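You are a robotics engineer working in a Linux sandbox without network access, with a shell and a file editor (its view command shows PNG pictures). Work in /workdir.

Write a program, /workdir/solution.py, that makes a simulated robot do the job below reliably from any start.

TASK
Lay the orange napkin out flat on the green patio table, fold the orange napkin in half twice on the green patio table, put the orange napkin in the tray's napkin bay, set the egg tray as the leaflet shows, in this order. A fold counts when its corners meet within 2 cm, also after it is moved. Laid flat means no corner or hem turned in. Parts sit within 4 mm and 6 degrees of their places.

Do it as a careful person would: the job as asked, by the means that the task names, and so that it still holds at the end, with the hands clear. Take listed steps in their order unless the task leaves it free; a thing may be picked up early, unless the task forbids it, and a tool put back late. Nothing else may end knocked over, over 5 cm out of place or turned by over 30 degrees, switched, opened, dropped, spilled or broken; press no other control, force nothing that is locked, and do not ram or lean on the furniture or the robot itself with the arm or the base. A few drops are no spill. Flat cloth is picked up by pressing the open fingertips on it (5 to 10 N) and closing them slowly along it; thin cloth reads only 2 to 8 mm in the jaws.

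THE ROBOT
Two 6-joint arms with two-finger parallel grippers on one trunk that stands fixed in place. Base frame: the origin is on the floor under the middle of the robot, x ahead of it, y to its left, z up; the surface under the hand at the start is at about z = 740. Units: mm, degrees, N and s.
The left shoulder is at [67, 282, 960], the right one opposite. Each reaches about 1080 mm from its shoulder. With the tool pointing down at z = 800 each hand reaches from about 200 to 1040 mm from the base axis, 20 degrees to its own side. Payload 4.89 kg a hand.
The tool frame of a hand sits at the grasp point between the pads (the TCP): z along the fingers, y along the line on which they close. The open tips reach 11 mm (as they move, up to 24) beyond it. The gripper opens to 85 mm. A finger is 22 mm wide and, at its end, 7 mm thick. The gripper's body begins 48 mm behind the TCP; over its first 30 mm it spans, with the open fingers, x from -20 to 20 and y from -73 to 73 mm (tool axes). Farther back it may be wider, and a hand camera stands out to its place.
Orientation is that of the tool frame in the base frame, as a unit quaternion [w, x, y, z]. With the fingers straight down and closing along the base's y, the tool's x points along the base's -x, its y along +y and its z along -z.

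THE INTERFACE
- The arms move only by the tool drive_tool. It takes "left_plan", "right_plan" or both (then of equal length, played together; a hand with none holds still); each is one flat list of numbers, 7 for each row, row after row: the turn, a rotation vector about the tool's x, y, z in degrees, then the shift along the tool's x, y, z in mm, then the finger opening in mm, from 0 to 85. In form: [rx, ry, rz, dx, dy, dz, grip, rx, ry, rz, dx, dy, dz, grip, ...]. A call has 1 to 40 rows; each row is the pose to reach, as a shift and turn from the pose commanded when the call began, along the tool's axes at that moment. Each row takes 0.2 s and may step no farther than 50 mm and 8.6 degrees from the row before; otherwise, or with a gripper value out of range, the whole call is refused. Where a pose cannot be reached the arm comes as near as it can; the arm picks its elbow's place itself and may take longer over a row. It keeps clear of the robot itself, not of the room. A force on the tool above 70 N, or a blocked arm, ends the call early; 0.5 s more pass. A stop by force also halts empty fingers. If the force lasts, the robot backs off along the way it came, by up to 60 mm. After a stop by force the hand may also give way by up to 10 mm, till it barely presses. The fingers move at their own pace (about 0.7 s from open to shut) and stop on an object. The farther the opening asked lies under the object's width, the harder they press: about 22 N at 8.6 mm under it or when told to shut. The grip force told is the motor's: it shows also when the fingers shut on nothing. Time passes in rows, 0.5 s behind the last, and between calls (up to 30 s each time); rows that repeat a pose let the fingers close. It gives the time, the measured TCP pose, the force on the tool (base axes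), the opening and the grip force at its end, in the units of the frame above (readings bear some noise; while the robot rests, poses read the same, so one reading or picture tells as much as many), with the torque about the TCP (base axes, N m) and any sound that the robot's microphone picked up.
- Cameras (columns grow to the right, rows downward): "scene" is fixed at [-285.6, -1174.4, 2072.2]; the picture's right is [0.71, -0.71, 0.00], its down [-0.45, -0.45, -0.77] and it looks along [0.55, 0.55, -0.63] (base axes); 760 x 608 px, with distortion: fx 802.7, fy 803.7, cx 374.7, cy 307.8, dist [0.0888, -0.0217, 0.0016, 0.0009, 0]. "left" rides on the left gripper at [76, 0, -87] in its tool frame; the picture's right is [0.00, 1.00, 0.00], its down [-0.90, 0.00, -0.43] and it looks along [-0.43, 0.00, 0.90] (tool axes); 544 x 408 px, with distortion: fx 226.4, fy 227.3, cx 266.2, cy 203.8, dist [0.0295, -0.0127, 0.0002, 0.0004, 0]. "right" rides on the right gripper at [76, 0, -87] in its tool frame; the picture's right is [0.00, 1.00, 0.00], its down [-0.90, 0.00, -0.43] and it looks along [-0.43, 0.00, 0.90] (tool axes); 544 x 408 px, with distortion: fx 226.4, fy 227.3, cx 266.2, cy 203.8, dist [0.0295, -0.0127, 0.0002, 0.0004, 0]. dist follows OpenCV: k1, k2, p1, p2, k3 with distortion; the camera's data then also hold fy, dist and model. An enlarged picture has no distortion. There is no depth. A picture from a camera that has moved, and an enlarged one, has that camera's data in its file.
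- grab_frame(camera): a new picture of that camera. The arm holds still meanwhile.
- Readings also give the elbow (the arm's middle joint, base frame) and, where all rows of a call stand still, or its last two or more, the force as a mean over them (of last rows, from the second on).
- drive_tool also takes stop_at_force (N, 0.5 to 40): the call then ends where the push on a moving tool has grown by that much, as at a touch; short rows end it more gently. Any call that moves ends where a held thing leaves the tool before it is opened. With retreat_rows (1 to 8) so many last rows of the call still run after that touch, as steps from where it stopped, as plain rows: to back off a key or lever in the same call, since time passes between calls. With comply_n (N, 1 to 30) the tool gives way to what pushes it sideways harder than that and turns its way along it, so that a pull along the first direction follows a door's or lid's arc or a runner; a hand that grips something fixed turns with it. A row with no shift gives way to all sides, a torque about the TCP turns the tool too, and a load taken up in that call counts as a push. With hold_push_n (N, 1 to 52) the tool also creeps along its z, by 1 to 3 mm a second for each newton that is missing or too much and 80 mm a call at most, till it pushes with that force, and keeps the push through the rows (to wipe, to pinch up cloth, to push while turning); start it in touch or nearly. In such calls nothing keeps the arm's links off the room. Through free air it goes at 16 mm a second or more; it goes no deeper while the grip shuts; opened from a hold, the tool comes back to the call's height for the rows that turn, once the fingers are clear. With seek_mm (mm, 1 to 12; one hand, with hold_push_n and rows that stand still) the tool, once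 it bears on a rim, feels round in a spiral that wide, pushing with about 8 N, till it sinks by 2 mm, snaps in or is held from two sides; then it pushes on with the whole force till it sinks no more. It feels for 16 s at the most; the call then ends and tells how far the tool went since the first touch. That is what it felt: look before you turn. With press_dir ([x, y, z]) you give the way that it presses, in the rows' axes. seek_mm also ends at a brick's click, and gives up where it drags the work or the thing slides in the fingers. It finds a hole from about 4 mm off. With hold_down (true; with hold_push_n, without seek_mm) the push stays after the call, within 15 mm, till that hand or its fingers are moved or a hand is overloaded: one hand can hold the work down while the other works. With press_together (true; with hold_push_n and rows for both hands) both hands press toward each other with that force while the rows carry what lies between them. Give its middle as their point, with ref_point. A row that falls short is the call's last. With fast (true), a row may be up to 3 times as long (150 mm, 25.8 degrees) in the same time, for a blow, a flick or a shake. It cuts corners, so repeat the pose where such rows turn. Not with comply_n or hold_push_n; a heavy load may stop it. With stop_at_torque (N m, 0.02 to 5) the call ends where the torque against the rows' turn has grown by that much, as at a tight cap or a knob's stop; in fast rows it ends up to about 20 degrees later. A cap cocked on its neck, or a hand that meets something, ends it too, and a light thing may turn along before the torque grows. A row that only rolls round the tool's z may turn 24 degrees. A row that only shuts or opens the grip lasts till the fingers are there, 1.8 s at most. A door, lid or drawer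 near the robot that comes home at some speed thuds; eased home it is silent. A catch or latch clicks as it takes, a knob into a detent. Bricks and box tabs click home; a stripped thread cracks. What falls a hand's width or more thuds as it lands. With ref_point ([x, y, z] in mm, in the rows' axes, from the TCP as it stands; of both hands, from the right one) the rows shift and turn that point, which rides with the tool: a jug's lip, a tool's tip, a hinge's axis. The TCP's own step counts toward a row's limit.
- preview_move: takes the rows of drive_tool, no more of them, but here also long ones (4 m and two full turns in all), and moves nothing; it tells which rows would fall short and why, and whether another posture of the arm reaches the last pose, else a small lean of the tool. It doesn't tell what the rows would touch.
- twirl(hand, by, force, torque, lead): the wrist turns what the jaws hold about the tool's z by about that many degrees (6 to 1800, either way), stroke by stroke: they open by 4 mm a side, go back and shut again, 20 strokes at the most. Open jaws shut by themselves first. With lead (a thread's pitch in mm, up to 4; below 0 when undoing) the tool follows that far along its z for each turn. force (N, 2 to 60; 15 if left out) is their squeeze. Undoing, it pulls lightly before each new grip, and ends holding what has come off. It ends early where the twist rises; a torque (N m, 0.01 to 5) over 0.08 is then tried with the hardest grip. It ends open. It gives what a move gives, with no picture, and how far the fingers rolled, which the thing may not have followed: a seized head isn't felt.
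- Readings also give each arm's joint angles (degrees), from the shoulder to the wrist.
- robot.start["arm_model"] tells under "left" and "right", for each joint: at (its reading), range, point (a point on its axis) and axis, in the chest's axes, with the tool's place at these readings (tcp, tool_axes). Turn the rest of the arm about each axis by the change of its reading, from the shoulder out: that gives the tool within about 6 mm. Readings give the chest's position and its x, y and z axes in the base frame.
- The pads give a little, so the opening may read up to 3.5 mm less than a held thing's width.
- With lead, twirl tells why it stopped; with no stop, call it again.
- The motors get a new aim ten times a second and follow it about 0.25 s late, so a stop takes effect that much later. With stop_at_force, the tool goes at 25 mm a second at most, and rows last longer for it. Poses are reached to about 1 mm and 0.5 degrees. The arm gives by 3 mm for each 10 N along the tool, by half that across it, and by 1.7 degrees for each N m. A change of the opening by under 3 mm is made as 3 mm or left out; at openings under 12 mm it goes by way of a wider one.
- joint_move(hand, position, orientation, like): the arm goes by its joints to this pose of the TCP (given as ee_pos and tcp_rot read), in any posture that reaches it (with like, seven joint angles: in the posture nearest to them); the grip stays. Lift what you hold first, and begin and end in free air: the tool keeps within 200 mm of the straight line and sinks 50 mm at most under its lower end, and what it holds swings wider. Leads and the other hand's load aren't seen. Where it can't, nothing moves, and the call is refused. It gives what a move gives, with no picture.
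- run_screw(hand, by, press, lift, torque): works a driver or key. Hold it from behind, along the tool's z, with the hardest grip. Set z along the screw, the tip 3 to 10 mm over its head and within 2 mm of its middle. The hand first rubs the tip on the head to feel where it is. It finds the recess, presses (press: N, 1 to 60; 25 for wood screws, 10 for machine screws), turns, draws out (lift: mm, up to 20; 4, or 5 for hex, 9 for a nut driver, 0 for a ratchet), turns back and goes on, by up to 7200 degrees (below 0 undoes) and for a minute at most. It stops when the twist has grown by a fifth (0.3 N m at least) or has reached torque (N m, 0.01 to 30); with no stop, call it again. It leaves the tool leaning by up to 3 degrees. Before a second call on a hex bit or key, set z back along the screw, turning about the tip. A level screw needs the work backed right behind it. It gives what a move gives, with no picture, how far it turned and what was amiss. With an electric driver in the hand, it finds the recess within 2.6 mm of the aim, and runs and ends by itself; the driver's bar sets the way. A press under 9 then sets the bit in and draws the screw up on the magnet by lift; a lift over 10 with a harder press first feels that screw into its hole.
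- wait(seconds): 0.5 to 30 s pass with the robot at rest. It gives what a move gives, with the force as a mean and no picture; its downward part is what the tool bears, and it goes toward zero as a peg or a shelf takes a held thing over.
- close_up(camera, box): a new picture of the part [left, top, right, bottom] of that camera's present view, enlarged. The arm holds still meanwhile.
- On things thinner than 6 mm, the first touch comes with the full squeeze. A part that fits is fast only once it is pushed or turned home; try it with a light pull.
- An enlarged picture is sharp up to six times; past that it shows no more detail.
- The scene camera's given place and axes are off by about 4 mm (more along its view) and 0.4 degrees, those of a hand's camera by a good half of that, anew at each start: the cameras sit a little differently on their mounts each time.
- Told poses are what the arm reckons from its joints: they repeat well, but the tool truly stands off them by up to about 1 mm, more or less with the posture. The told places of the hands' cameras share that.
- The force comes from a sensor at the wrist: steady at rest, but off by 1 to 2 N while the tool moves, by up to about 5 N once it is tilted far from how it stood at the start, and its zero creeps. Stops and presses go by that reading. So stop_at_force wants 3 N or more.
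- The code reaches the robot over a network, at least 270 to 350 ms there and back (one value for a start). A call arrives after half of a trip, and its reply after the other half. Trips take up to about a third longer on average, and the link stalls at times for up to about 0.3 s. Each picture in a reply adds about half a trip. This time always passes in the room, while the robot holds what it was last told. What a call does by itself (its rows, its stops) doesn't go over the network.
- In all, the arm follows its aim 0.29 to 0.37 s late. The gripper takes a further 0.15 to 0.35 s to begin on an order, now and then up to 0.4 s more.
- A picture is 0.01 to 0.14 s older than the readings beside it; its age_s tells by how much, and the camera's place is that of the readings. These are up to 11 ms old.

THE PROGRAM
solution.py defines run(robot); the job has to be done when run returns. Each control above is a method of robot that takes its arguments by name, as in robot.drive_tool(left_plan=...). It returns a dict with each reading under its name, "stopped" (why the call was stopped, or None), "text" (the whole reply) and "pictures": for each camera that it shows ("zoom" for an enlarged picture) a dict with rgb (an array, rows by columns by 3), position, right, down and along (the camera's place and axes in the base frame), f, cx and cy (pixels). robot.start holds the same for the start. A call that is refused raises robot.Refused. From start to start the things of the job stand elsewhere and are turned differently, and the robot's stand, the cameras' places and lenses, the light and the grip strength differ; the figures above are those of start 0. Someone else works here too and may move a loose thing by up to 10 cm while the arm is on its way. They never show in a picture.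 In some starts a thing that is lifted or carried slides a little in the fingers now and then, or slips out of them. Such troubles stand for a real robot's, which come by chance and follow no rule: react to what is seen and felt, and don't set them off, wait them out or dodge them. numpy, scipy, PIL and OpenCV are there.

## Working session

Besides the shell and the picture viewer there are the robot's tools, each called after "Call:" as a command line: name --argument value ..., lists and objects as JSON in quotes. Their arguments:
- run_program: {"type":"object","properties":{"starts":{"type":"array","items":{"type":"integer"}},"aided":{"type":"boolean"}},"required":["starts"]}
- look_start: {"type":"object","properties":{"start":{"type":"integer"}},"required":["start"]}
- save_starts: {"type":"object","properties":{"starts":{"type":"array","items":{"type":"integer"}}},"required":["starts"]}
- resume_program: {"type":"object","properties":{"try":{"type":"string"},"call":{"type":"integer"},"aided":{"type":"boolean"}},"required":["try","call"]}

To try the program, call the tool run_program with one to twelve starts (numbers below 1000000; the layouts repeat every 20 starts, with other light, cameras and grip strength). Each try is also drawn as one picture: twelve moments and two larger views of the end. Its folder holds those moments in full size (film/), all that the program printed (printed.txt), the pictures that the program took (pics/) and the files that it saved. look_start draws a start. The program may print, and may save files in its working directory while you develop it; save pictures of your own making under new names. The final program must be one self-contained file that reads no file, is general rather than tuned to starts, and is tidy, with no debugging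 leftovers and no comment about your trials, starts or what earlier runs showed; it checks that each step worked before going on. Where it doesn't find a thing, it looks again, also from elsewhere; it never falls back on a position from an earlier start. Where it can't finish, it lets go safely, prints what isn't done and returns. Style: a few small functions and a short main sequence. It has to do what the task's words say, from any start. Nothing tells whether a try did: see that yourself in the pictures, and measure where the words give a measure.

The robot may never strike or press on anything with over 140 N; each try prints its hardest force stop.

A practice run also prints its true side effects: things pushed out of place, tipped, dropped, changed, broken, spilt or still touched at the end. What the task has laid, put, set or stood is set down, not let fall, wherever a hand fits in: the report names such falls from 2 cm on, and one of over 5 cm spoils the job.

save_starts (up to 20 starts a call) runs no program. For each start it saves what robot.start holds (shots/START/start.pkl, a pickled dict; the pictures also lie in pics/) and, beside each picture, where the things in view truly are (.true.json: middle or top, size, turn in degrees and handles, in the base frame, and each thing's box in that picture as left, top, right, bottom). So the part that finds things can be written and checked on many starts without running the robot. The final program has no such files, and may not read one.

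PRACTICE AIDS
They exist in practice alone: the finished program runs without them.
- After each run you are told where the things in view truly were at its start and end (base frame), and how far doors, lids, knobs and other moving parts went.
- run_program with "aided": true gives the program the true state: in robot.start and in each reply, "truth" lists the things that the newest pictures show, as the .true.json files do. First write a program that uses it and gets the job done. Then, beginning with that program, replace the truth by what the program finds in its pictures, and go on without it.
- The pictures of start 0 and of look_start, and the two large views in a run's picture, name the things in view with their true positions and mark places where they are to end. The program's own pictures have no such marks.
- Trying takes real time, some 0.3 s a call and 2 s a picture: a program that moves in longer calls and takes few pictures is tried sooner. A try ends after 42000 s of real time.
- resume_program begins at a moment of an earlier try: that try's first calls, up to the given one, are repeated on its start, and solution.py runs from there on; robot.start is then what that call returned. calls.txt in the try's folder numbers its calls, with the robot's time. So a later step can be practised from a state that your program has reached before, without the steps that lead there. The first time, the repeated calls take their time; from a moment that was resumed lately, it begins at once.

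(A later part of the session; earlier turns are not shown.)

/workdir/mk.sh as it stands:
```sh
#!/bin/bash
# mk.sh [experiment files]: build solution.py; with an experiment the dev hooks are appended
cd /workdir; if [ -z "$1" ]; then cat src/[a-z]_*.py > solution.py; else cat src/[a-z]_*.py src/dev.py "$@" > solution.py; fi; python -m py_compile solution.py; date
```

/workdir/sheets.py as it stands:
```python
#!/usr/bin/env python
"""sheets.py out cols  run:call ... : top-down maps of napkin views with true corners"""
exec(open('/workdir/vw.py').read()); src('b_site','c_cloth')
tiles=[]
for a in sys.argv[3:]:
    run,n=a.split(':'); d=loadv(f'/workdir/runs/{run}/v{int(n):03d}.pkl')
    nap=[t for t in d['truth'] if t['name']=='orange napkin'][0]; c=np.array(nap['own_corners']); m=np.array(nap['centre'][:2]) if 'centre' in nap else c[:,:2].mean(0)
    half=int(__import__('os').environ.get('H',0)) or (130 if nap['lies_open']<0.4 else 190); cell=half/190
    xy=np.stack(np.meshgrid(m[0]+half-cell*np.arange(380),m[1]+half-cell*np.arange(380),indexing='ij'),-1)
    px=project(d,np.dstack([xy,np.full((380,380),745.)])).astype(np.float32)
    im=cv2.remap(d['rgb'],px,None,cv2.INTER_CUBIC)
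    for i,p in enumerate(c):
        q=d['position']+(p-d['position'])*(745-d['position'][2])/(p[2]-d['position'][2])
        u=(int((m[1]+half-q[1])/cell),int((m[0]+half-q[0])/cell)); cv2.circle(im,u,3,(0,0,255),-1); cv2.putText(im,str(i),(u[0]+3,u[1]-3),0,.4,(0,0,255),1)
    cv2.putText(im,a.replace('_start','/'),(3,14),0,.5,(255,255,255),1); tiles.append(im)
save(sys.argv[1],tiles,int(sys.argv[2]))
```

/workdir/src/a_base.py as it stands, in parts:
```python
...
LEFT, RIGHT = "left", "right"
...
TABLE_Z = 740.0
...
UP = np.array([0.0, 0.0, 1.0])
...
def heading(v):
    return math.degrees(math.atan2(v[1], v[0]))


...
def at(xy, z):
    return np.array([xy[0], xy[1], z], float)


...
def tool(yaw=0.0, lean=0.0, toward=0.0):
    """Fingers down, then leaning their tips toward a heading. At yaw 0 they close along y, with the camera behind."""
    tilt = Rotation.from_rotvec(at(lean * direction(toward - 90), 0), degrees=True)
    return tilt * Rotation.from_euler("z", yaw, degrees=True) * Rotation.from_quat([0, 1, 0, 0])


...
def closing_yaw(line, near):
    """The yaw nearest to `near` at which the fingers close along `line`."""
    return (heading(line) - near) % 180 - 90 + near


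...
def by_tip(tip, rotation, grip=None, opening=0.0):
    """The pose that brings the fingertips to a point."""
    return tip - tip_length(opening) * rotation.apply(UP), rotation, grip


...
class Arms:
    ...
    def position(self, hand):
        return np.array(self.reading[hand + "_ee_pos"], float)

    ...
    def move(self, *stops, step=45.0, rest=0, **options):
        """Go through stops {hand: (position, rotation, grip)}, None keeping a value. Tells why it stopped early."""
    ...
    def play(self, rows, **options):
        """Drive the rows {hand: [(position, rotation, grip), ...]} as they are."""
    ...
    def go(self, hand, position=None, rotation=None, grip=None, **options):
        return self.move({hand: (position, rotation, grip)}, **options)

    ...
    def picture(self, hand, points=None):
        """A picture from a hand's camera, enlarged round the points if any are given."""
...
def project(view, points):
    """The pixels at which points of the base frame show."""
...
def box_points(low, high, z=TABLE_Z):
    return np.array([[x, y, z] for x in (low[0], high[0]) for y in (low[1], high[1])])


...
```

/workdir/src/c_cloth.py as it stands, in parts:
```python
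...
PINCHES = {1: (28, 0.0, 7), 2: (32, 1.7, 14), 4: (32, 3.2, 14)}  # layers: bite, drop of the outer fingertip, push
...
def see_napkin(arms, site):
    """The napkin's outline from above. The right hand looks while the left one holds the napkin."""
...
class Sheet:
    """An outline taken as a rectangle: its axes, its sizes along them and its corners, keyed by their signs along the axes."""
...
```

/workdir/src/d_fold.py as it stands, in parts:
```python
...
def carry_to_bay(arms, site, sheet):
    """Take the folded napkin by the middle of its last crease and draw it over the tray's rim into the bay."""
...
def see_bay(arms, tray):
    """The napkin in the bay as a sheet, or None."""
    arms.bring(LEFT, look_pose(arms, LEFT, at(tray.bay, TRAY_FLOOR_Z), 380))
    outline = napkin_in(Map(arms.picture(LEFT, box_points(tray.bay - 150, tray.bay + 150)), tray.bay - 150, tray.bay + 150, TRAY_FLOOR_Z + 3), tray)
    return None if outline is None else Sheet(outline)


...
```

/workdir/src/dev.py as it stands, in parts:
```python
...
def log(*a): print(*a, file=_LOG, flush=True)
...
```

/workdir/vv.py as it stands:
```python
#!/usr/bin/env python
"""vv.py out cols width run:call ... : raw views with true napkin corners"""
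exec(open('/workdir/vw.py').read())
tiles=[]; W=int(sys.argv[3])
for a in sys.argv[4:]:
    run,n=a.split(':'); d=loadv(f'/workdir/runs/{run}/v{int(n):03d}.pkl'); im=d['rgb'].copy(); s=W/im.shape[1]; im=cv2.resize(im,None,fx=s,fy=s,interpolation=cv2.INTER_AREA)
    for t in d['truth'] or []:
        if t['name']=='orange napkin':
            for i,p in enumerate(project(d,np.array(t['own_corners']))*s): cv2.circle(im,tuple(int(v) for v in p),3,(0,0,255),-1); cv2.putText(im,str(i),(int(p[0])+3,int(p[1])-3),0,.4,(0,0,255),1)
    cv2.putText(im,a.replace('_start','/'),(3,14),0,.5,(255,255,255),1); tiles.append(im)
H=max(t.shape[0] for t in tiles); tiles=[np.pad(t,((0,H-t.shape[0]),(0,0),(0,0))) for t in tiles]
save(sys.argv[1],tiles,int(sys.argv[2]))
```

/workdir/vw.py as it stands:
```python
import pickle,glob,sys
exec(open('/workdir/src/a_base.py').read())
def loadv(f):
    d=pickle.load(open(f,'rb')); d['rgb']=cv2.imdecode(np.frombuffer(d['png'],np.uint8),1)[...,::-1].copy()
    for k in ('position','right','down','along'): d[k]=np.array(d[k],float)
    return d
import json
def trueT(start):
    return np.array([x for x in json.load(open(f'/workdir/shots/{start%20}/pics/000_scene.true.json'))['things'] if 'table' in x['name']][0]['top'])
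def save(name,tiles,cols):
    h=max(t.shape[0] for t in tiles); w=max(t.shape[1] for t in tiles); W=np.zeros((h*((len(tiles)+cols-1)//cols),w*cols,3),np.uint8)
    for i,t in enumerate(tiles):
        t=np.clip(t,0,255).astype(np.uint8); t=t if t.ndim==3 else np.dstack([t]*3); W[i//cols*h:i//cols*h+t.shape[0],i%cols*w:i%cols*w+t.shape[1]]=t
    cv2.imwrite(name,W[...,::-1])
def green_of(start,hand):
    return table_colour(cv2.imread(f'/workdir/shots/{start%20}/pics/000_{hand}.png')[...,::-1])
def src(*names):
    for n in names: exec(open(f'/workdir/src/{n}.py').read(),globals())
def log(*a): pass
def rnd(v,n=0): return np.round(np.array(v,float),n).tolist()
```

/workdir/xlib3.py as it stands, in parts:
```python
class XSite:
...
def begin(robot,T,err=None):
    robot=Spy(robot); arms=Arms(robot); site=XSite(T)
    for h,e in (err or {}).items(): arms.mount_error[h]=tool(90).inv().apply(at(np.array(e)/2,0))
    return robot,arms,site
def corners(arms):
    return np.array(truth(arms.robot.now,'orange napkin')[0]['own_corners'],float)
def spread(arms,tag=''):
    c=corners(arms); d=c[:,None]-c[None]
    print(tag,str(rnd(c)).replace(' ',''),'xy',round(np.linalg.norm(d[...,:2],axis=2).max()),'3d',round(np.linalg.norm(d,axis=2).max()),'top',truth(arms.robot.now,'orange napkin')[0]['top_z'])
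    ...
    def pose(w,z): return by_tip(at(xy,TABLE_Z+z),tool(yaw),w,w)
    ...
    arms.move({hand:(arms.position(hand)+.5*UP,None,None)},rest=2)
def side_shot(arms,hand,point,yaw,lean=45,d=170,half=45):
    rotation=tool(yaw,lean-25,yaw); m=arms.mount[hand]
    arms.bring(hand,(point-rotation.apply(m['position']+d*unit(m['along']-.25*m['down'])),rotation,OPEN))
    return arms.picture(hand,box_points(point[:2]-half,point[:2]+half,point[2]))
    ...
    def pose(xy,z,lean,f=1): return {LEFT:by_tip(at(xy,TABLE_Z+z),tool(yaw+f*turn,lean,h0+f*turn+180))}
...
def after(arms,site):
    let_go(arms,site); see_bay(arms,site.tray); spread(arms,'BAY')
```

```bash
cd /workdir; cat >> xlib3.py <<'E'
def touch(arms,hand,pose,push):
    """pose(z) -> lower till touch; gives floor offset"""
    arms.go(hand,*pose(-6),step=4,stop_at_force=3)
    return arms.position(hand)[2]-pose(0)[0][2]
def wipe(arms,hand,c,out,side,floor,yaw):
    P=lambda d,z:{hand:by_tip(at(c-d*out+12*side,floor+z),tool(yaw),0)}
    arms.move(P(60,90),P(60,18)); arms.move(P(52,11),P(30,8),P(14,7),step=6); arms.move(P(14,60),rest=2)
def nudge(arms,hand,p,shift,floor,yaw,push=4):
    P=lambda xy,z:by_tip(at(xy,floor+z),tool(yaw),0)
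    arms.move({hand:P(p,70)},{hand:P(p,16)}); fl=touch(arms,hand,lambda z:P(p,z),push)
    n=int(np.linalg.norm(shift)/3)+1
    arms.play({hand:[P(p+shift*k/n,fl) for k in [0,*range(n+1),n]]},hold_push_n=push)
    arms.move({hand:P(p+shift,60)},rest=2); log('floor',fl)
def iron(arms,hand,c,out,side,floor,yaw,w=34,close=20,inset=7,push=6):
    P=lambda d,z,g:by_tip(at(c-(inset+d+w-g/2)*out+11*side,floor+z),tool(yaw),g,g)
    arms.move({hand:P(40,90,w)},{hand:P(40,18,w)}); arms.move({hand:P(34,11,w)},{hand:P(15,8,w)},{hand:P(0,7,w)},step=6)
    fl=touch(arms,hand,lambda z:P(0,z,w),push)
    gs=[w]*3+[*np.linspace(w,w-close,6)[1:]]+[w-close]*3
    arms.play({hand:[P(0,fl,g) for g in gs]},hold_push_n=push); arms.picture(hand,box_points(c-40,c+60,floor+8))
    fl=arms.position(hand)[2]-P(0,0,w-close)[0][2]
    arms.play({hand:[P(0,fl,g) for g in [*np.linspace(w-close,w,6)[1:]]+[w]*3]},hold_push_n=push)
    arms.move({hand:P(0,60,w)},rest=2)
E
cat > x4.py <<'E'
CARRY=1
def run(robot):
    robot,arms,site=begin(robot,(830,120),{LEFT:(-1.6,-1.4),RIGHT:(2.6,-1.1)})
    see_bay(arms,site.tray); spread(arms,'start'); ax,ay=np.eye(2); F=749
    def C(i): return corners(arms)[i,:2]
    def shot(): side_shot(arms,LEFT,at(C(0)+20*ay+5*ax,755),0,50,160,45)
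    shot()
    wipe(arms,LEFT,C(0)+10*ay,-ay,ax,F,0); spread(arms,'wipe')
    nudge(arms,LEFT,C(0)+55*ay+25*ax,C(0)-C(2)+4*ay,F,0); spread(arms,'nudge'); shot(); see_bay(arms,site.tray)
    iron(arms,LEFT,C(0),-ay,ax,F,0); spread(arms,'iron'); shot()
    iron(arms,LEFT,C(0),-ay,ax,F,0,44,26); spread(arms,'iron2'); shot(); see_bay(arms,site.tray)
E
./mk.sh xlib3.py x4.py
```

```text
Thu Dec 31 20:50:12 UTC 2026
```

Call:
resume_program --try "021_start10" --call 217 --aided true

```text
start 10: the program ran to its end; ended at 607 s after 38 calls; force stops 0; side effects: none; picture: runs/025_start10/film.png
truly, at the start (base frame, mm): orange napkin middle [737.0, 188.0, 760.0], its own corners [[707.0, 221.0, 741.0], [647.0, 138.0, 746.0], [801.0, 136.0, 741.0], [855.0, 250.0, 741.0]], 27% lying open; green patio table top [830.0, 120.0, 740.0], turned -90.0 degrees; tray's napkin bay top [749.0, 458.0, 746.0], turned -90.0 degrees; egg cup middle [663.0, -272.0, 762.0], turned 178.0 degrees; boiled egg middle [717.0, -127.0, 768.0], turned -30.0 degrees; egg cup middle [828.0, -41.0, 762.0], turned -64.0 degrees; boiled egg middle [569.0, -36.0, 768.0], turned -64.0 degrees; salt pot middle [700.0, -61.0, 767.0], turned 33.0 degrees; pepper pot middle [586.0, -136.0, 767.0], turned 97.0 degrees; honey pot middle [918.0, -87.0, 762.0], turned -10.0 degrees; honey pot lid middle [602.0, -399.0, 756.0], turned -1.0 degrees; egg tray middle [688.0, 458.0, 753.0], turned -90.0 degrees
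truly, at the end (base frame, mm): orange napkin middle [744.0, 446.0, 749.0], its own corners [[673.0, 367.0, 747.0], [674.0, 368.0, 747.0], [664.0, 388.0, 763.0], [672.0, 368.0, 754.0]], 26% lying open; green patio table top [830.0, 120.0, 740.0], turned -90.0 degrees; tray's napkin bay top [749.0, 458.0, 746.0], turned -90.0 degrees; egg cup middle [663.0, -272.0, 762.0], turned 178.0 degrees; boiled egg middle [707.0, -196.0, 760.0], turned -4.0 degrees; egg cup middle [898.0, -283.0, 762.0], turned -64.0 degrees; boiled egg middle [730.0, -326.0, 768.0], turned -64.0 degrees; salt pot middle [563.0, -270.0, 767.0], turned 92.0 degrees; pepper pot middle [590.0, -186.0, 767.0], turned 112.0 degrees; honey pot middle [899.0, -185.0, 762.0], turned -10.0 degrees; honey pot lid middle [602.0, -399.0, 756.0], turned -1.0 degrees; egg tray middle [688.0, 458.0, 753.0], turned -90.0 degrees; divider board middle [635.0, -613.0, 776.0], turned -90.0 degrees; cane plate middle [548.0, -660.0, 757.0], turned -90.0 degrees; divider board middle [635.0, -707.0, 776.0], turned -90.0 degrees; grooved shelf board middle [685.0, -660.0, 776.0], turned -90.0 degrees
start [[667,384,747],[669,386,747],[665,406,764],[668,391,763]] xy 22 3d 28 top 766.0
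wipe [[667,384,747],[669,386,747],[665,405,764],[668,391,763]] xy 21 3d 27 top 766.0
nudge [[674,366,747],[675,368,747],[670,385,763],[675,373,763]] xy 19 3d 25 top 764.0
iron [[673,369,747],[675,370,747],[667,388,766],[674,368,755]] xy 21 3d 28 top 766.0
iron2 [[673,367,747],[674,368,747],[664,388,763],[672,368,754]] xy 23 3d 28 top 763.0
```

```bash
cd /workdir; ls runs/025_start10/*.pkl | xargs -n1 basename | tr '\n' ' '; grep -n "nudge\|touch\|iron\|floor" runs/025_start10/log.txt | cut -c1-190
```

```text
v001.pkl v002.pkl v003.pkl v005.pkl v007.pkl v016.pkl v018.pkl v023.pkl v027.pkl v032.pkl v036.pkl v038.pkl 12:#11 nudge t=556.0 r=50 L[692.9, 438.6, 789.2] F[0.9, -0.6, 0.2] w0.0 g30.2  [[667, 384, 747], [669, 386, 747], [665, 405, 764], [668, 391, 763]]
13:#12 touch t=558.3 r=65 L[692.3, 439.5, 773.1] F[0.5, -0.3, 2.4] w0.0 g30.6 STOP stopped in row 6 (left hand): touch [[667, 384, 747], [669, 386, 747], [665, 406, 764], [668, 391, 763]]
14:#13 nudge t=561.1 r=104 L[694.0, 421.8, 772.7] F[-0.1, 0.8, 4.7] w0.0 g30.3  [[674, 366, 747], [675, 368, 747], [669, 385, 763], [674, 372, 762]]
15:#14 nudge t=563.0 r=119 L[693.2, 421.6, 831.4] F[0.8, -0.5, -0.6] w0.0 g30.3  [[674, 366, 747], [675, 368, 747], [670, 385, 763], [675, 373, 763]]
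16:floor -0.2847299369523171
22:#19 iron t=570.8 r=132 L[684.3, 430.4, 789.8] F[0.8, -0.5, 0.3] w34.5 g0.0  [[674, 366, 747], [675, 368, 747], [670, 385, 763], [675, 373, 763]]
23:#20 iron t=573.7 r=140 L[685.4, 390.3, 780.0] F[0.7, -0.1, -0.1] w34.5 g0.0  [[674, 366, 747], [675, 368, 747], [670, 384, 763], [675, 366, 756]]
24:#21 touch t=575.6 r=151 L[685.2, 389.7, 772.5] F[0.4, -0.3, 1.8] w34.5 g0.4 STOP stopped in row 4 (left hand): touch [[674, 366, 747], [675, 368, 746], [670, 388, 765], [674, 365, 748]]
25:#22 iron t=578.9 r=184 L[685.1, 400.2, 772.9] F[-0.5, -0.7, 5.5] w13.5 g0.5  [[674, 373, 748], [675, 374, 747], [672, 406, 773], [674, 386, 748]]
26:#23 iron close_up [[674, 373, 748], [675, 374, 747], [672, 406, 773], [674, 386, 748]] 0.25 773.0
27:#24 iron t=582.1 r=225 L[684.9, 391.2, 771.6] F[0.5, 1.3, 5.7] w34.8 g0.8  [[673, 369, 747], [675, 370, 746], [669, 395, 767], [675, 366, 747]]
28:#25 iron t=583.9 r=240 L[684.1, 389.3, 830.3] F[0.3, -0.3, -0.4] w34.5 g0.0  [[673, 369, 747], [675, 370, 747], [667, 388, 766], [674, 368, 755]]
31:#28 iron t=588.6 r=252 L[684.1, 437.1, 789.0] F[0.5, -0.3, 0.4] w43.5 g0.1  [[673, 369, 747], [675, 370, 747], [667, 388, 766], [674, 368, 755]]
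32:#29 iron t=591.4 r=268 L[684.0, 398.9, 778.4] F[0.4, -0.3, -0.2] w43.5 g0.1  [[673, 369, 747], [675, 370, 747], [667, 386, 765], [674, 368, 754]]
33:#30 touch t=593.3 r=282 L[684.3, 397.6, 770.9] F[0.3, -0.6, 1.6] w43.5 g0.2 STOP stopped in row 4 (left hand): touch [[673, 369, 747], [674, 370, 746], [666, 386, 764], [673, 367, 748]]
34:#31 iron t=596.5 r=319 L[684.5, 410.8, 773.0] F[0.3, -2.6, 6.1] w15.2 g0.1  [[673, 372, 749], [675, 373, 747], [674, 414, 776], [673, 394, 748]]
35:#32 iron close_up [[673, 372, 749], [675, 373, 747], [674, 414, 776], [673, 394, 748]] 0.25 776.0
36:#33 iron t=599.8 r=363 L[683.8, 398.7, 770.6] F[0.6, 1.8, 6.2] w44.0 g0.9  [[673, 367, 747], [675, 367, 746], [664, 387, 758], [672, 368, 748]]
37:#34 iron t=601.6 r=378 L[683.1, 398.3, 828.4] F[0.5, -0.3, -0.7] w43.5 g0.0  [[673, 367, 747], [674, 368, 747], [664, 388, 763], [672, 368, 754]]
```

```bash
cd /workdir; ./vv.py v/a.png 3 480 025_start10:5 025_start10:7 025_start10:16 025_start10:23 025_start10:27 025_start10:36
```

```text
(no output)
```

View /workdir/v/a.png

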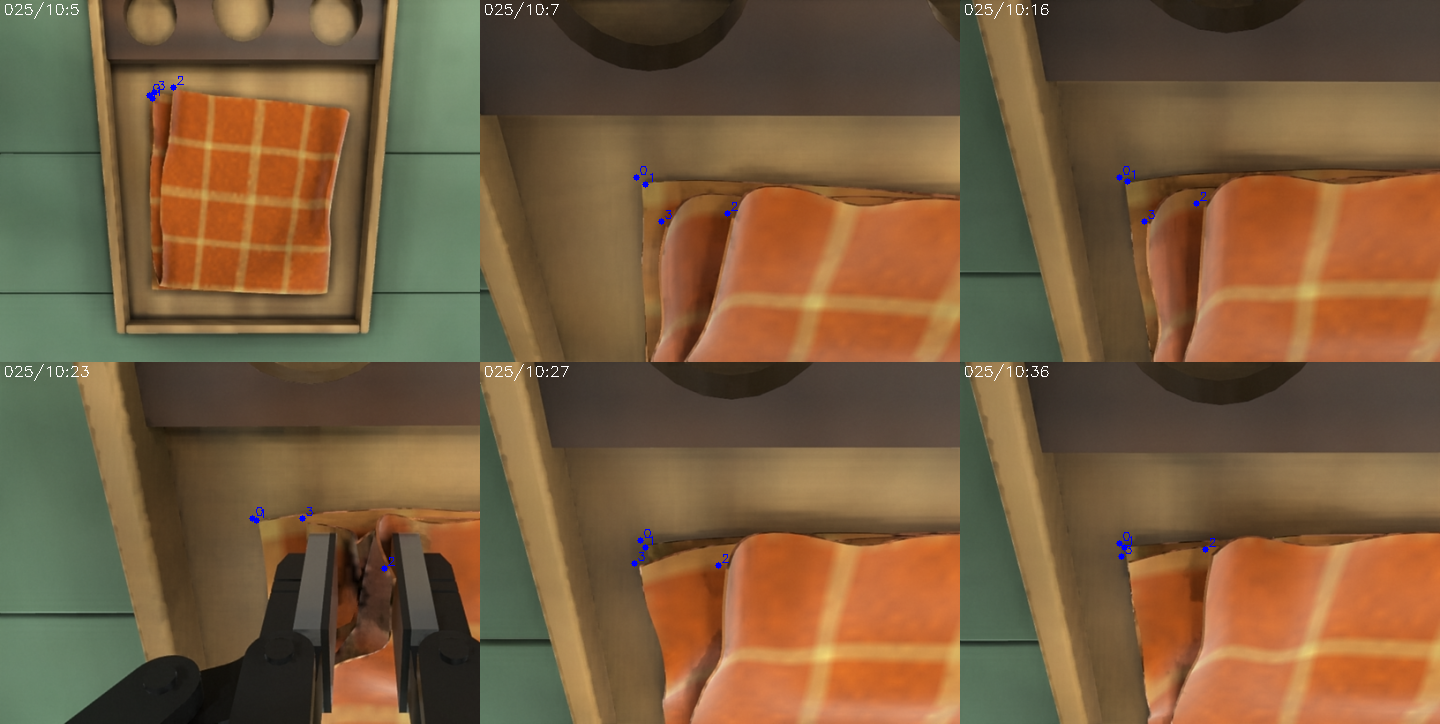

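```bash
cd /workdir; grep -v "^   level" runs/021_start10/log.txt | sed -n 4,22p | sed 's/ r=[0-9]*//; s/, /,/g; s/STOP stopped in row//' | cut -c1-200; grep level runs/021_start10/log.txt
```

```text
#4 bring t=496.1 L[717.3,120.9,1164.0] F[1.2,-0.2,-0.2] w85.2 g0.1 R[431.2,-480.0,1060.1] F[0.0,-0.2,-0.5] w85.2 g0.0 
#5 see_napkin close_up [[513,-20,741],[514,-19,741],[512,-18,757],[512,-19,757]] 0.26 758.0
   sheet [164,163] area 0.257 gap 9 blunt 7 turn 5 [[507,-27],[493,131],[669,-16],[657,145]]
#6 pinch t=500.4 L[576.6,125.9,801.0] F[0.7,-0.6,0.1] w38.0 g0.0  [[513,-20,741],[514,-19,741],[512,-18,757],[512,-19,757]] M[0.1,0.09,0.02]
#7 pinch t=503.7 L[575.7,126.3,764.4] F[0.2,-0.4,0.9] w38.0 g0.0  11 (left hand): touch [[513,-20,741],[514,-19,741],[512,-18,757],[512,-19,757]] M[0.05,0.07,0.02]
#8 pinch t=505.9 L[575.6,127.0,763.7] F[-2.7,1.1,14.2] w38.5 g2.9  [[513,-20,741],[514,-19,741],[512,-18,757],[512,-19,757]] M[0.43,0.23,0.02]
#9 pinch t=508.2 L[575.8,126.8,763.7] F[-3.3,1.2,14.4] w38.5 g3.1  [[513,-20,741],[514,-19,741],[512,-18,757],[512,-19,757]] M[0.38,0.13,0.09]
#10 pinch t=510.4 L[575.9,125.9,763.9] F[-5.7,1.1,15.1] w38.5 g2.6  [[513,-20,741],[514,-19,741],[512,-18,757],[512,-19,757]] M[0.39,0.25,0.16]
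#11 pinch t=512.6 L[575.9,126.2,763.8] F[-4.8,0.6,15.1] w38.5 g1.9  [[513,-20,741],[514,-19,741],[512,-18,757],[512,-19,757]] M[0.31,0.35,0.07]
#12 pinch t=516.3 L[578.7,110.5,765.3] F[0.1,3.1,13.1] w4.8 g12.2  [[507,-15,741],[509,-14,741],[506,-13,757],[507,-14,757]] M[-0.01,0.14,0.01]
#13 pinch t=517.9 L[578.7,110.5,765.3] F[0.0,2.9,13.2] w4.8 g11.9  [[507,-15,741],[509,-14,741],[506,-13,757],[507,-14,757]] M[0.01,0.12,0.02]
#14 carry_to_bay t=522.4 L[750.2,274.3,856.5] F[0.2,-0.8,-0.4] w2.5 g41.6  [[644,236,741],[646,236,741],[646,246,754],[645,238,756]]
#15 carry_to_bay t=527.1 L[748.8,529.6,782.8] F[0.5,-0.8,-0.6] w2.5 g41.6  [[667,384,747],[669,386,747],[665,406,764],[668,391,763]]
#16 slip_off t=528.7 L[748.9,523.1,786.1] F[0.2,-0.2,-0.7] w28.5 g0.0  [[667,384,747],[669,386,747],[665,406,764],[668,391,763]]
#17 slip_off t=531.3 L[748.8,536.0,898.6] F[0.4,-0.6,-1.0] w28.5 g0.0  [[667,384,747],[669,386,747],[665,406,764],[668,391,763]]
#18 release t=533.4 L[748.8,535.8,898.5] F[0.5,-0.8,-1.1] w40.5 g0.0 
#19 release t=536.4 L[429.6,481.1,1060.0] F[0.3,0.0,0.4] w85.2 g0.1 
#20 bring t=539.3 L[810.9,456.5,1024.7] F[0.9,-0.4,-0.4] w85.2 g0.0 R[430.6,-480.3,1060.1] F[0.5,0.3,-0.2] w85.2 g0.0 
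#21 see_bay close_up [[667,384,747],[669,386,747],[665,406,764],[668,391,763]] 0.26 766.0
   level 3.2 21 [-3.4, 1.7, 14.1]
   level 2.77 16 [-4.0, 1.8, 14.3]
   level 2.46 17 [-6.4, 1.7, 15.0]
   level 2.14 13 [-5.5, 1.2, 15.0]
```

```bash
cd /workdir; for r in 022 023 024; do echo $r; head -5 runs/${r}_start10/printed.txt | cut -c1-150; grep level runs/${r}_start10/log.txt | tail -2; ls runs/${r}_start10/*.pkl | tail -1; done; H=130 ./sheets.py v/a.png 3 022_start10:$(ls runs/022_start10/v*.pkl | tail -1 | sed 's/.*v0*//;s/.pkl//') 023_start10:$(ls runs/023_start10/v*.pkl | tail -1 | sed 's/.*v0*//;s/.pkl//') 024_start10:$(ls runs/024_start10/v*.pkl | tail -1 | sed 's/.*v0*//;s/.pkl//')
```

```text
022
pinched w2.8 [[513,-18,741],[514,-18,741],[513,-16,757],[513,-17,757]] xy 2 3d 16 top 758.0
hanging [[577,335,770],[572,350,774],[541,297,780],[564,320,774]] xy 61 3d 62 top 976.0
laid [[660,398,747],[652,414,748],[668,395,761],[667,393,762]] xy 26 3d 29 top 778.0
BAY [[660,398,747],[652,414,747],[668,395,761],[667,393,762]] xy 26 3d 30 top 770.0
   level 2.43 20 [-1.7, 3.8, 14.0]
   level 2.03 10 [-3.7, 4.5, 14.3]
runs/022_start10/v021.pkl
023
pinched w2.0 [[533,3,742],[532,1,740],[530,2,761],[529,4,756]] xy 4 3d 21 top 761.0
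hanging [[494,-58,747],[497,-48,743],[518,-10,865],[517,-8,860]] xy 55 3d 130 top 865.0
laid [[705,277,743],[709,288,741],[685,523,780],[690,526,775]] xy 249 3d 251 top 784.0
BAY [[705,277,743],[709,288,741],[673,537,755],[679,537,749]] xy 262 3d 262 top 782.0
   level 2.88 18 [-4.3, 0.7, 14.4]
   level 2.53 12 [-4.3, -0.5, 12.2]
runs/023_start10/v021.pkl
024
pinched w3.2 [[534,-2,756],[534,-7,743],[524,3,781],[518,4,770]] xy 19 3d 41 top 781.0
hanging [[689,262,917],[696,259,898],[685,274,938],[693,277,931]] xy 19 3d 44 top 938.0
laid [[689,524,770],[696,517,752],[689,535,797],[691,540,780]] xy 24 3d 49 top 797.0
BAY [[688,541,746],[702,538,746],[686,553,757],[683,552,753]] xy 24 3d 25 top 776.0
   level 2.22 20 [-1.8, -1.5, 13.2]
   level 1.81 8 [-0.9, -3.5, 13.3]
runs/024_start10/v021.pkl
```

View /workdir/v/a.png

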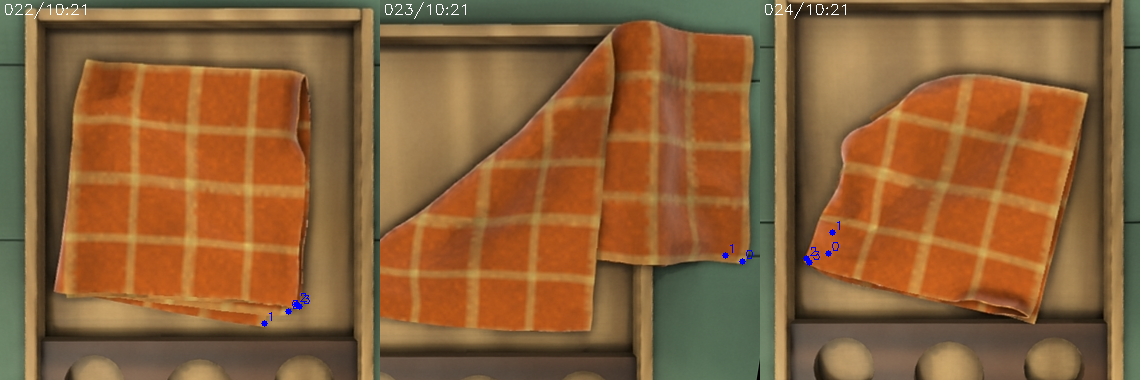

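```bash
cd /workdir; cat >> xlib3.py <<'E'
def press(arms,hand,xy,yaw,w,floor=TABLE_Z,push=12):
    P=lambda z:by_tip(at(xy,floor+z),tool(yaw),w,w)
    arms.move({hand:P(70)},{hand:P(22)}); arms.go(hand,*P(-4),step=4,stop_at_force=push); log('pressed to',round(arms.position(hand)[2]-P(0)[0][2],1))
    arms.move({hand:P(50)})
E
cat > x5.py <<'E'
CARRY=1
PINCHES[4]=(32,2.1,14)
def run(robot):
    robot,arms,site=begin(robot,(830,120),{LEFT:(-1.6,-1.4),RIGHT:(2.6,-1.1)})
    s=Sheet(see_napkin(arms,site)); ax,ay=s.axes; c=s.corners[-1,1]
    def shot(): side_shot(arms,LEFT,at(c-20*ay+5*ax,745),5,78,150,40)
    shot(); arms.go(LEFT,arms.position(LEFT)+60*UP)
    for x in (45,112):
        press(arms,LEFT,c-8*ay+x*ax,closing_yaw(ax,90),60); spread(arms,'press')
    press(arms,LEFT,c-8*ay+78*ax,closing_yaw(ax,90),55)
    shot(); arms.go(LEFT,arms.position(LEFT)+60*UP); s=Sheet(see_napkin(arms,site)); spread(arms,'pressed')
    carry_to_bay(arms,site,s); after(arms,site)
E
sed -i 's/^def side_shot(arms,hand,point,yaw,lean=45,d=170,half=45):/def side_shot(arms,hand,point,yaw,lean=45,d=170,half=45):\n    lean=min(lean,60)/' xlib3.py
./mk.sh xlib3.py x5.py
```

```text
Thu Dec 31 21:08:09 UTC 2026
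```

Call:
resume_program --try "020_start10" --call 196 --aided true

```text
start 10: the program ran to its end; ended at 568 s after 35 calls; force stops 0; side effects: none; picture: runs/026_start10/film.png
truly, at the start (base frame, mm): orange napkin middle [737.0, 188.0, 760.0], its own corners [[707.0, 221.0, 741.0], [647.0, 138.0, 746.0], [801.0, 136.0, 741.0], [855.0, 250.0, 741.0]], 27% lying open; green patio table top [830.0, 120.0, 740.0], turned -90.0 degrees; tray's napkin bay top [749.0, 458.0, 746.0], turned -90.0 degrees; egg cup middle [663.0, -272.0, 762.0], turned 178.0 degrees; boiled egg middle [717.0, -127.0, 768.0], turned -30.0 degrees; egg cup middle [828.0, -41.0, 762.0], turned -64.0 degrees; boiled egg middle [569.0, -36.0, 768.0], turned -64.0 degrees; salt pot middle [700.0, -61.0, 767.0], turned 33.0 degrees; pepper pot middle [586.0, -136.0, 767.0], turned 97.0 degrees; honey pot middle [918.0, -87.0, 762.0], turned -10.0 degrees; honey pot lid middle [602.0, -399.0, 756.0], turned -1.0 degrees; egg tray middle [688.0, 458.0, 753.0], turned -90.0 degrees
truly, at the end (base frame, mm): orange napkin middle [745.0, 456.0, 750.0], its own corners [[669.0, 381.0, 747.0], [670.0, 383.0, 747.0], [664.0, 403.0, 764.0], [669.0, 388.0, 763.0]], 26% lying open; green patio table top [830.0, 120.0, 740.0], turned -90.0 degrees; tray's napkin bay top [749.0, 458.0, 746.0], turned -90.0 degrees; egg cup middle [663.0, -272.0, 762.0], turned 178.0 degrees; boiled egg middle [707.0, -196.0, 760.0], turned -4.0 degrees; egg cup middle [898.0, -283.0, 762.0], turned -64.0 degrees; boiled egg middle [730.0, -326.0, 768.0], turned -64.0 degrees; salt pot middle [563.0, -270.0, 767.0], turned 92.0 degrees; pepper pot middle [590.0, -186.0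, 767.0], turned 112.0 degrees; honey pot middle [899.0, -185.0, 762.0], turned -10.0 degrees; honey pot lid middle [602.0, -399.0, 756.0], turned -1.0 degrees; egg tray middle [688.0, 458.0, 753.0], turned -90.0 degrees; divider board middle [635.0, -613.0, 776.0], turned -90.0 degrees; cane plate middle [548.0, -660.0, 757.0], turned -90.0 degrees; divider board middle [635.0, -707.0, 776.0], turned -90.0 degrees; grooved shelf board middle [685.0, -660.0, 776.0], turned -90.0 degrees
press [[513,-20,741],[514,-19,741],[512,-18,757],[512,-19,757]] xy 2 3d 16 top 757.0
press [[513,-20,741],[514,-19,741],[511,-17,757],[512,-18,757]] xy 4 3d 16 top 758.0
pressed [[513,-20,741],[514,-19,741],[510,-17,757],[512,-18,757]] xy 4 3d 17 top 758.0
BAY [[669,381,747],[670,383,747],[664,403,764],[669,388,763]] xy 23 3d 28 top 766.0
```

```bash
cd /workdir; grep -v "^   level" runs/026_start10/log.txt | grep "pressed to\|carry\|pinch\|slip" | sed 's/ r=[0-9]*//; s/, /,/g; s/STOP stopped in row//' | cut -c1-170; ls runs/026_start10/*.pkl | xargs -n1 basename | tr '\n' ' '; ./vv.py v/a.png 3 480 $(ls runs/026_start10/v*.pkl | sed 's/.*v0*//;s/.pkl//' | sed -n '5p;6p;8p' | sed 's/^/026_start10:/')
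```

```text
pressed to 4.3
pressed to 3.8
pressed to 2.9
#23 pinch t=534.6 L[576.6,128.7,799.5] F[0.4,-0.5,0.4] w38.0 g0.1  [[513,-20,741],[514,-19,741],[510,-17,757],[512,-18,757]] M[0.08,0.07,0.03]
#24 pinch t=538.0 L[576.6,128.5,764.0] F[0.6,-0.1,1.5] w38.0 g0.2  11 (left hand): touch [[513,-20,741],[514,-19,741],[510,-17,757],[512,-18,757]] M[0.04,0.14,0.02]
#25 pinch t=540.2 L[576.6,128.3,763.6] F[-3.0,0.7,14.5] w38.5 g1.0  [[513,-20,741],[514,-19,741],[510,-17,757],[512,-18,757]] M[0.14,0.19,0.08]
#26 pinch t=544.0 L[579.4,112.4,765.0] F[0.0,3.2,13.1] w4.0 g13.9  [[510,-20,741],[511,-20,741],[508,-17,756],[510,-18,757]] M[0.01,0.07,0.03]
#27 pinch t=545.6 L[579.4,112.4,765.0] F[-0.2,3.2,13.1] w4.0 g14.5  [[510,-20,741],[511,-20,741],[508,-17,756],[510,-18,757]] M[0.02,0.06,0.03]
#28 carry_to_bay t=550.1 L[750.6,274.6,857.6] F[0.7,-1.1,-0.2] w2.8 g8.1  [[643,239,741],[645,239,741],[644,250,754],[645,242,756]]
#29 carry_to_bay t=554.8 L[748.7,529.8,783.8] F[0.5,-0.8,-0.4] w2.8 g8.1  [[668,381,747],[670,383,747],[664,403,764],[669,388,763]]
#30 slip_off t=556.4 L[749.0,523.6,787.1] F[0.8,-0.3,-0.8] w27.5 g0.1  [[669,381,747],[670,383,747],[664,403,764],[669,388,763]]
#31 slip_off t=559.0 L[748.1,535.7,898.9] F[0.5,-0.5,-0.9] w27.5 g0.0  [[669,381,747],[670,383,747],[664,403,764],[669,388,763]]
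v001.pkl v002.pkl v003.pkl v005.pkl v007.pkl v019.pkl v022.pkl v035.pkl 
```

View /workdir/v/a.png

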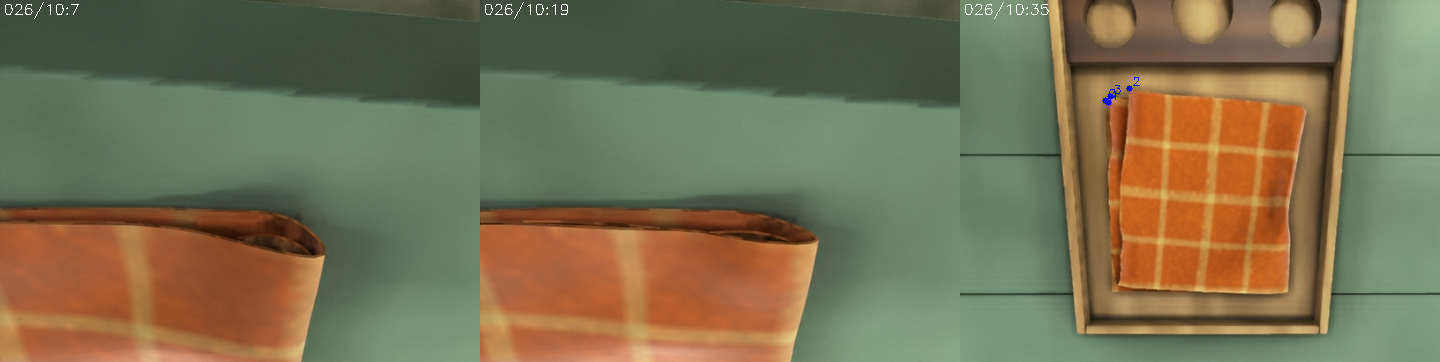

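```bash
cd /workdir; cat > /tmp/m.py <<'E'
exec(open('/workdir/vw.py').read()); src('b_site','c_cloth')
tiles=[]
for run,n,z in (('026_start10',22,744),('026_start10',35,750),('025_start10',18,750)):
    d=loadv(f'/workdir/runs/{run}/v{n:03d}.pkl'); c=np.array([t for t in d['truth'] if t['name']=='orange napkin'][0]['own_corners'])
    cell=.4; o=c[0,:2]+[175,175]
    xy=np.stack(np.meshgrid(o[0]-cell*np.arange(490),o[1]-cell*np.arange(490),indexing='ij'),-1)
    im=cv2.remap(d['rgb'],project(d,np.dstack([xy,np.full((490,490),z)])).astype(np.float32),None,cv2.INTER_CUBIC)
    for k in range(5):
        p=int((175-39.4*k)/cell); im[p,::6]=255; im[::6,p]=255
    for i,p in enumerate(c):
        q=d['position']+(p-d['position'])*(z-d['position'][2])/(p[2]-d['position'][2]); u=(int((o[1]-q[1])/cell),int((o[0]-q[0])/cell)); cv2.circle(im,u,3,(0,0,255),-1); cv2.putText(im,str(i),(u[0]+3,u[1]-3),0,.4,(0,0,255),1)
    tiles.append(im); print(d['position'])
save('v/a.png',tiles,3)
E
python /tmp/m.py
```

```text
[ 650.1  128.5 1260.3]
[ 748.4  458.6 1126. ]
[ 749.   458.5 1125.4]
```

View /workdir/v/a.png

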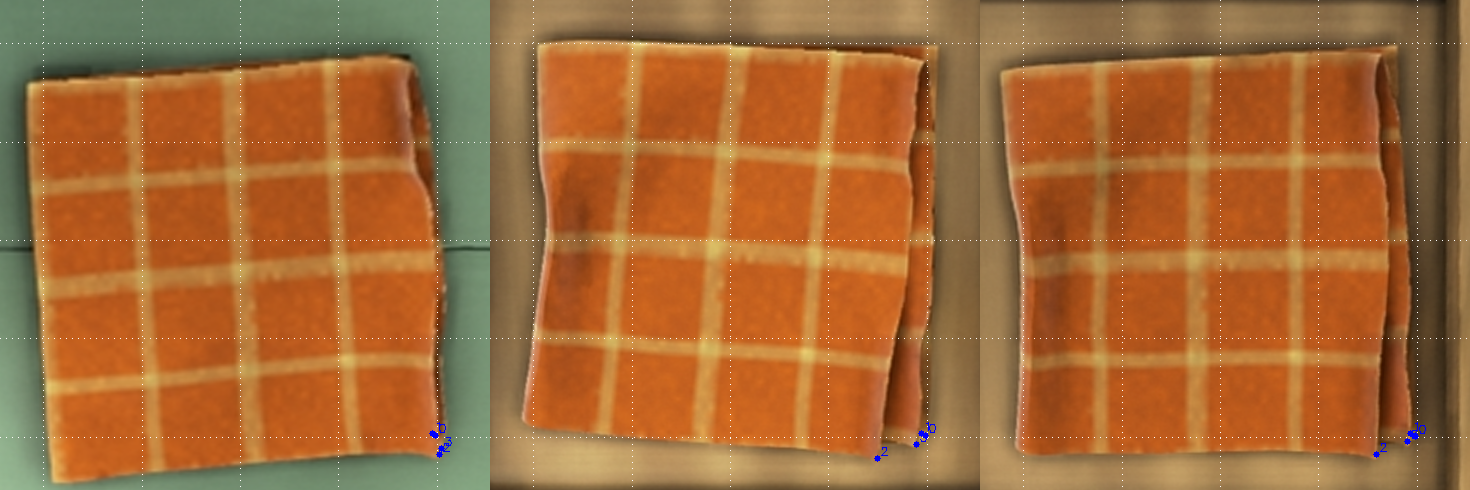

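```bash
cd /workdir
cat > x6.py <<'E'
CARRY=1
def run(robot):
    robot,arms,site=begin(robot,(830,120),{LEFT:(-1.6,-1.4),RIGHT:(2.6,-1.1)})
    s=see_bay(arms,site.tray); spread(arms,'start'); ax,ay=s.axes; F=746
    def shot(): side_shot(arms,LEFT,at(s.corners[-1,1]-25*ay+5*ax,750),0,55,170,45); arms.go(LEFT,arms.position(LEFT)+50*UP)
    shot()
    for x,z in ((16,7),(70,7),(16,5.5)):
        c=s.corners[-1,1]+x*ax
        P=lambda d,h:{LEFT:by_tip(at(c-d*ay,F+h),tool(heading(ax)),0)}
        arms.move(P(-6,80),P(-6,25)); arms.move(P(-6,z+4),P(12,z),P(30,z),step=5); spread(arms,'toppled'); arms.move(P(143,z),step=10); arms.move(P(143,60),rest=2); spread(arms,f'wipe {x} {z}')
        s=see_bay(arms,site.tray); ax,ay=s.axes
    shot()
E
./mk.sh xlib3.py x6.py; tail -1 runs/026_start10/calls.txt
```

```text
231 568.0 s close_up
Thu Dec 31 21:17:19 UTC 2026
```

Call:
resume_program --try "026_start10" --call 231 --aided true

```text
start 10: the program crashed; ended at 620 s after 26 calls; force stops 0; side effects: none; picture: runs/027_start10/film.png
truly, at the start (base frame, mm): orange napkin middle [737.0, 188.0, 760.0], its own corners [[707.0, 221.0, 741.0], [647.0, 138.0, 746.0], [801.0, 136.0, 741.0], [855.0, 250.0, 741.0]], 27% lying open; green patio table top [830.0, 120.0, 740.0], turned -90.0 degrees; tray's napkin bay top [749.0, 458.0, 746.0], turned -90.0 degrees; egg cup middle [663.0, -272.0, 762.0], turned 178.0 degrees; boiled egg middle [717.0, -127.0, 768.0], turned -30.0 degrees; egg cup middle [828.0, -41.0, 762.0], turned -64.0 degrees; boiled egg middle [569.0, -36.0, 768.0], turned -64.0 degrees; salt pot middle [700.0, -61.0, 767.0], turned 33.0 degrees; pepper pot middle [586.0, -136.0, 767.0], turned 97.0 degrees; honey pot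 middle [918.0, -87.0, 762.0], turned -10.0 degrees; honey pot lid middle [602.0, -399.0, 756.0], turned -1.0 degrees; egg tray middle [688.0, 458.0, 753.0], turned -90.0 degrees
truly, at the end (base frame, mm): orange napkin middle [719.0, 244.0, 758.0], its own corners [[667.0, 209.0, 747.0], [668.0, 209.0, 746.0], [658.0, 209.0, 754.0], [663.0, 209.0, 763.0]], 17% lying open; green patio table top [830.0, 120.0, 740.0], turned -90.0 degrees; tray's napkin bay top [742.0, 312.0, 746.0], turned -90.0 degrees; egg cup middle [663.0, -272.0, 762.0], turned 178.0 degrees; boiled egg middle [707.0, -196.0, 760.0], turned -4.0 degrees; egg cup middle [898.0, -283.0, 762.0], turned -64.0 degrees; boiled egg middle [730.0, -326.0, 768.0], turned -64.0 degrees; salt pot middle [563.0, -270.0, 767.0], turned 92.0 degrees; pepper pot middle [590.0, -186.0, 767.0], turned 112.0 degrees; honey pot middle [899.0, -185.0, 762.0], turned -10.0 degrees; honey pot lid middle [602.0, -399.0, 756.0], turned -1.0 degrees; egg tray middle [681.0, 312.0, 753.0], turned -90.0 degrees; divider board middle [635.0, -613.0, 776.0], turned -90.0 degrees; cane plate middle [548.0, -660.0, 757.0], turned -90.0 degrees; divider board middle [635.0, -707.0, 776.0], turned -90.0 degrees; grooved shelf board middle [685.0, -660.0, 776.0], turned -90.0 degrees
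start [[669,381,747],[670,383,747],[664,403,764],[669,388,763]] xy 23 3d 28 top 766.0
toppled [[677,367,747],[678,369,747],[670,386,763],[677,374,763]] xy 20 3d 26 top 767.0
wipe 16 7 [[688,355,751],[690,354,749],[687,357,759],[694,354,767]] xy 8 3d 18 top 797.0
toppled [[688,355,751],[690,354,748],[687,357,759],[694,354,767]] xy 8 3d 19 top 797.0
wipe 70 7 [[663,337,747],[664,337,746],[654,338,754],[659,337,763]] xy 10 3d 18 top 786.0
toppled [[667,322,747],[668,322,746],[657,323,754],[662,323,763]] xy 11 3d 18 top 785.0
wipe 16 5.5 [[667,209,747],[668,209,746],[658,209,754],[663,209,763]] xy 10 3d 18 top 786.0
Traceback (most recent call last):
  File "solution.py", line 1428, in run
    s=see_bay(arms,site.tray); ax,ay=s.axes
                                     ^^^^^^
AttributeError: 'NoneType' object has no attribute 'axes'
```

```bash
cd /workdir; grep " run \|spread\|see_bay" runs/027_start10/log.txt | sed 's/ r=[0-9]*//; s/, /,/g; s/STOP stopped in row//' | cut -c1-170 | head -8; ./vv.py v/a.png 2 600 $(ls runs/027_start10/v*.pkl | sed 's/.*v0*//;s/.pkl//' | sed -n '5p;6p' | sed 's/^/027_start10:/')
```

```text
#5 see_bay close_up [[669,381,747],[670,383,747],[664,403,764],[669,388,763]] 0.26 766.0
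#9 run t=579.8 L[688.4,544.3,795.2] F[0.5,-0.3,0.2] w0.0 g24.0  [[669,381,747],[670,383,747],[664,403,764],[669,388,763]]
#10 run t=583.0 L[687.5,509.6,777.0] F[0.1,0.1,0.2] w0.0 g24.5  [[677,367,747],[678,369,747],[670,386,763],[677,374,763]]
#11 run t=586.5 L[682.1,395.7,778.0] F[0.6,0.0,-0.3] w0.0 g24.2  [[688,354,752],[690,354,749],[688,357,759],[694,354,766]]
#12 run t=588.3 L[682.0,395.5,830.1] F[0.8,-0.6,-0.5] w0.0 g23.6  [[688,355,751],[690,354,749],[687,357,759],[694,354,767]]
#14 see_bay close_up [[688,355,751],[690,354,749],[687,357,759],[694,354,767]] 0.18 797.0
#15 run t=594.0 L[823.4,459.8,794.9] F[0.8,-0.5,0.2] w0.0 g34.1  [[688,355,751],[690,354,749],[687,357,759],[694,354,767]]
#16 run t=597.3 L[797.0,434.5,777.6] F[0.4,-0.4,-0.2] w0.0 g33.6  [[688,355,751],[690,354,748],[687,357,759],[694,354,767]]
```

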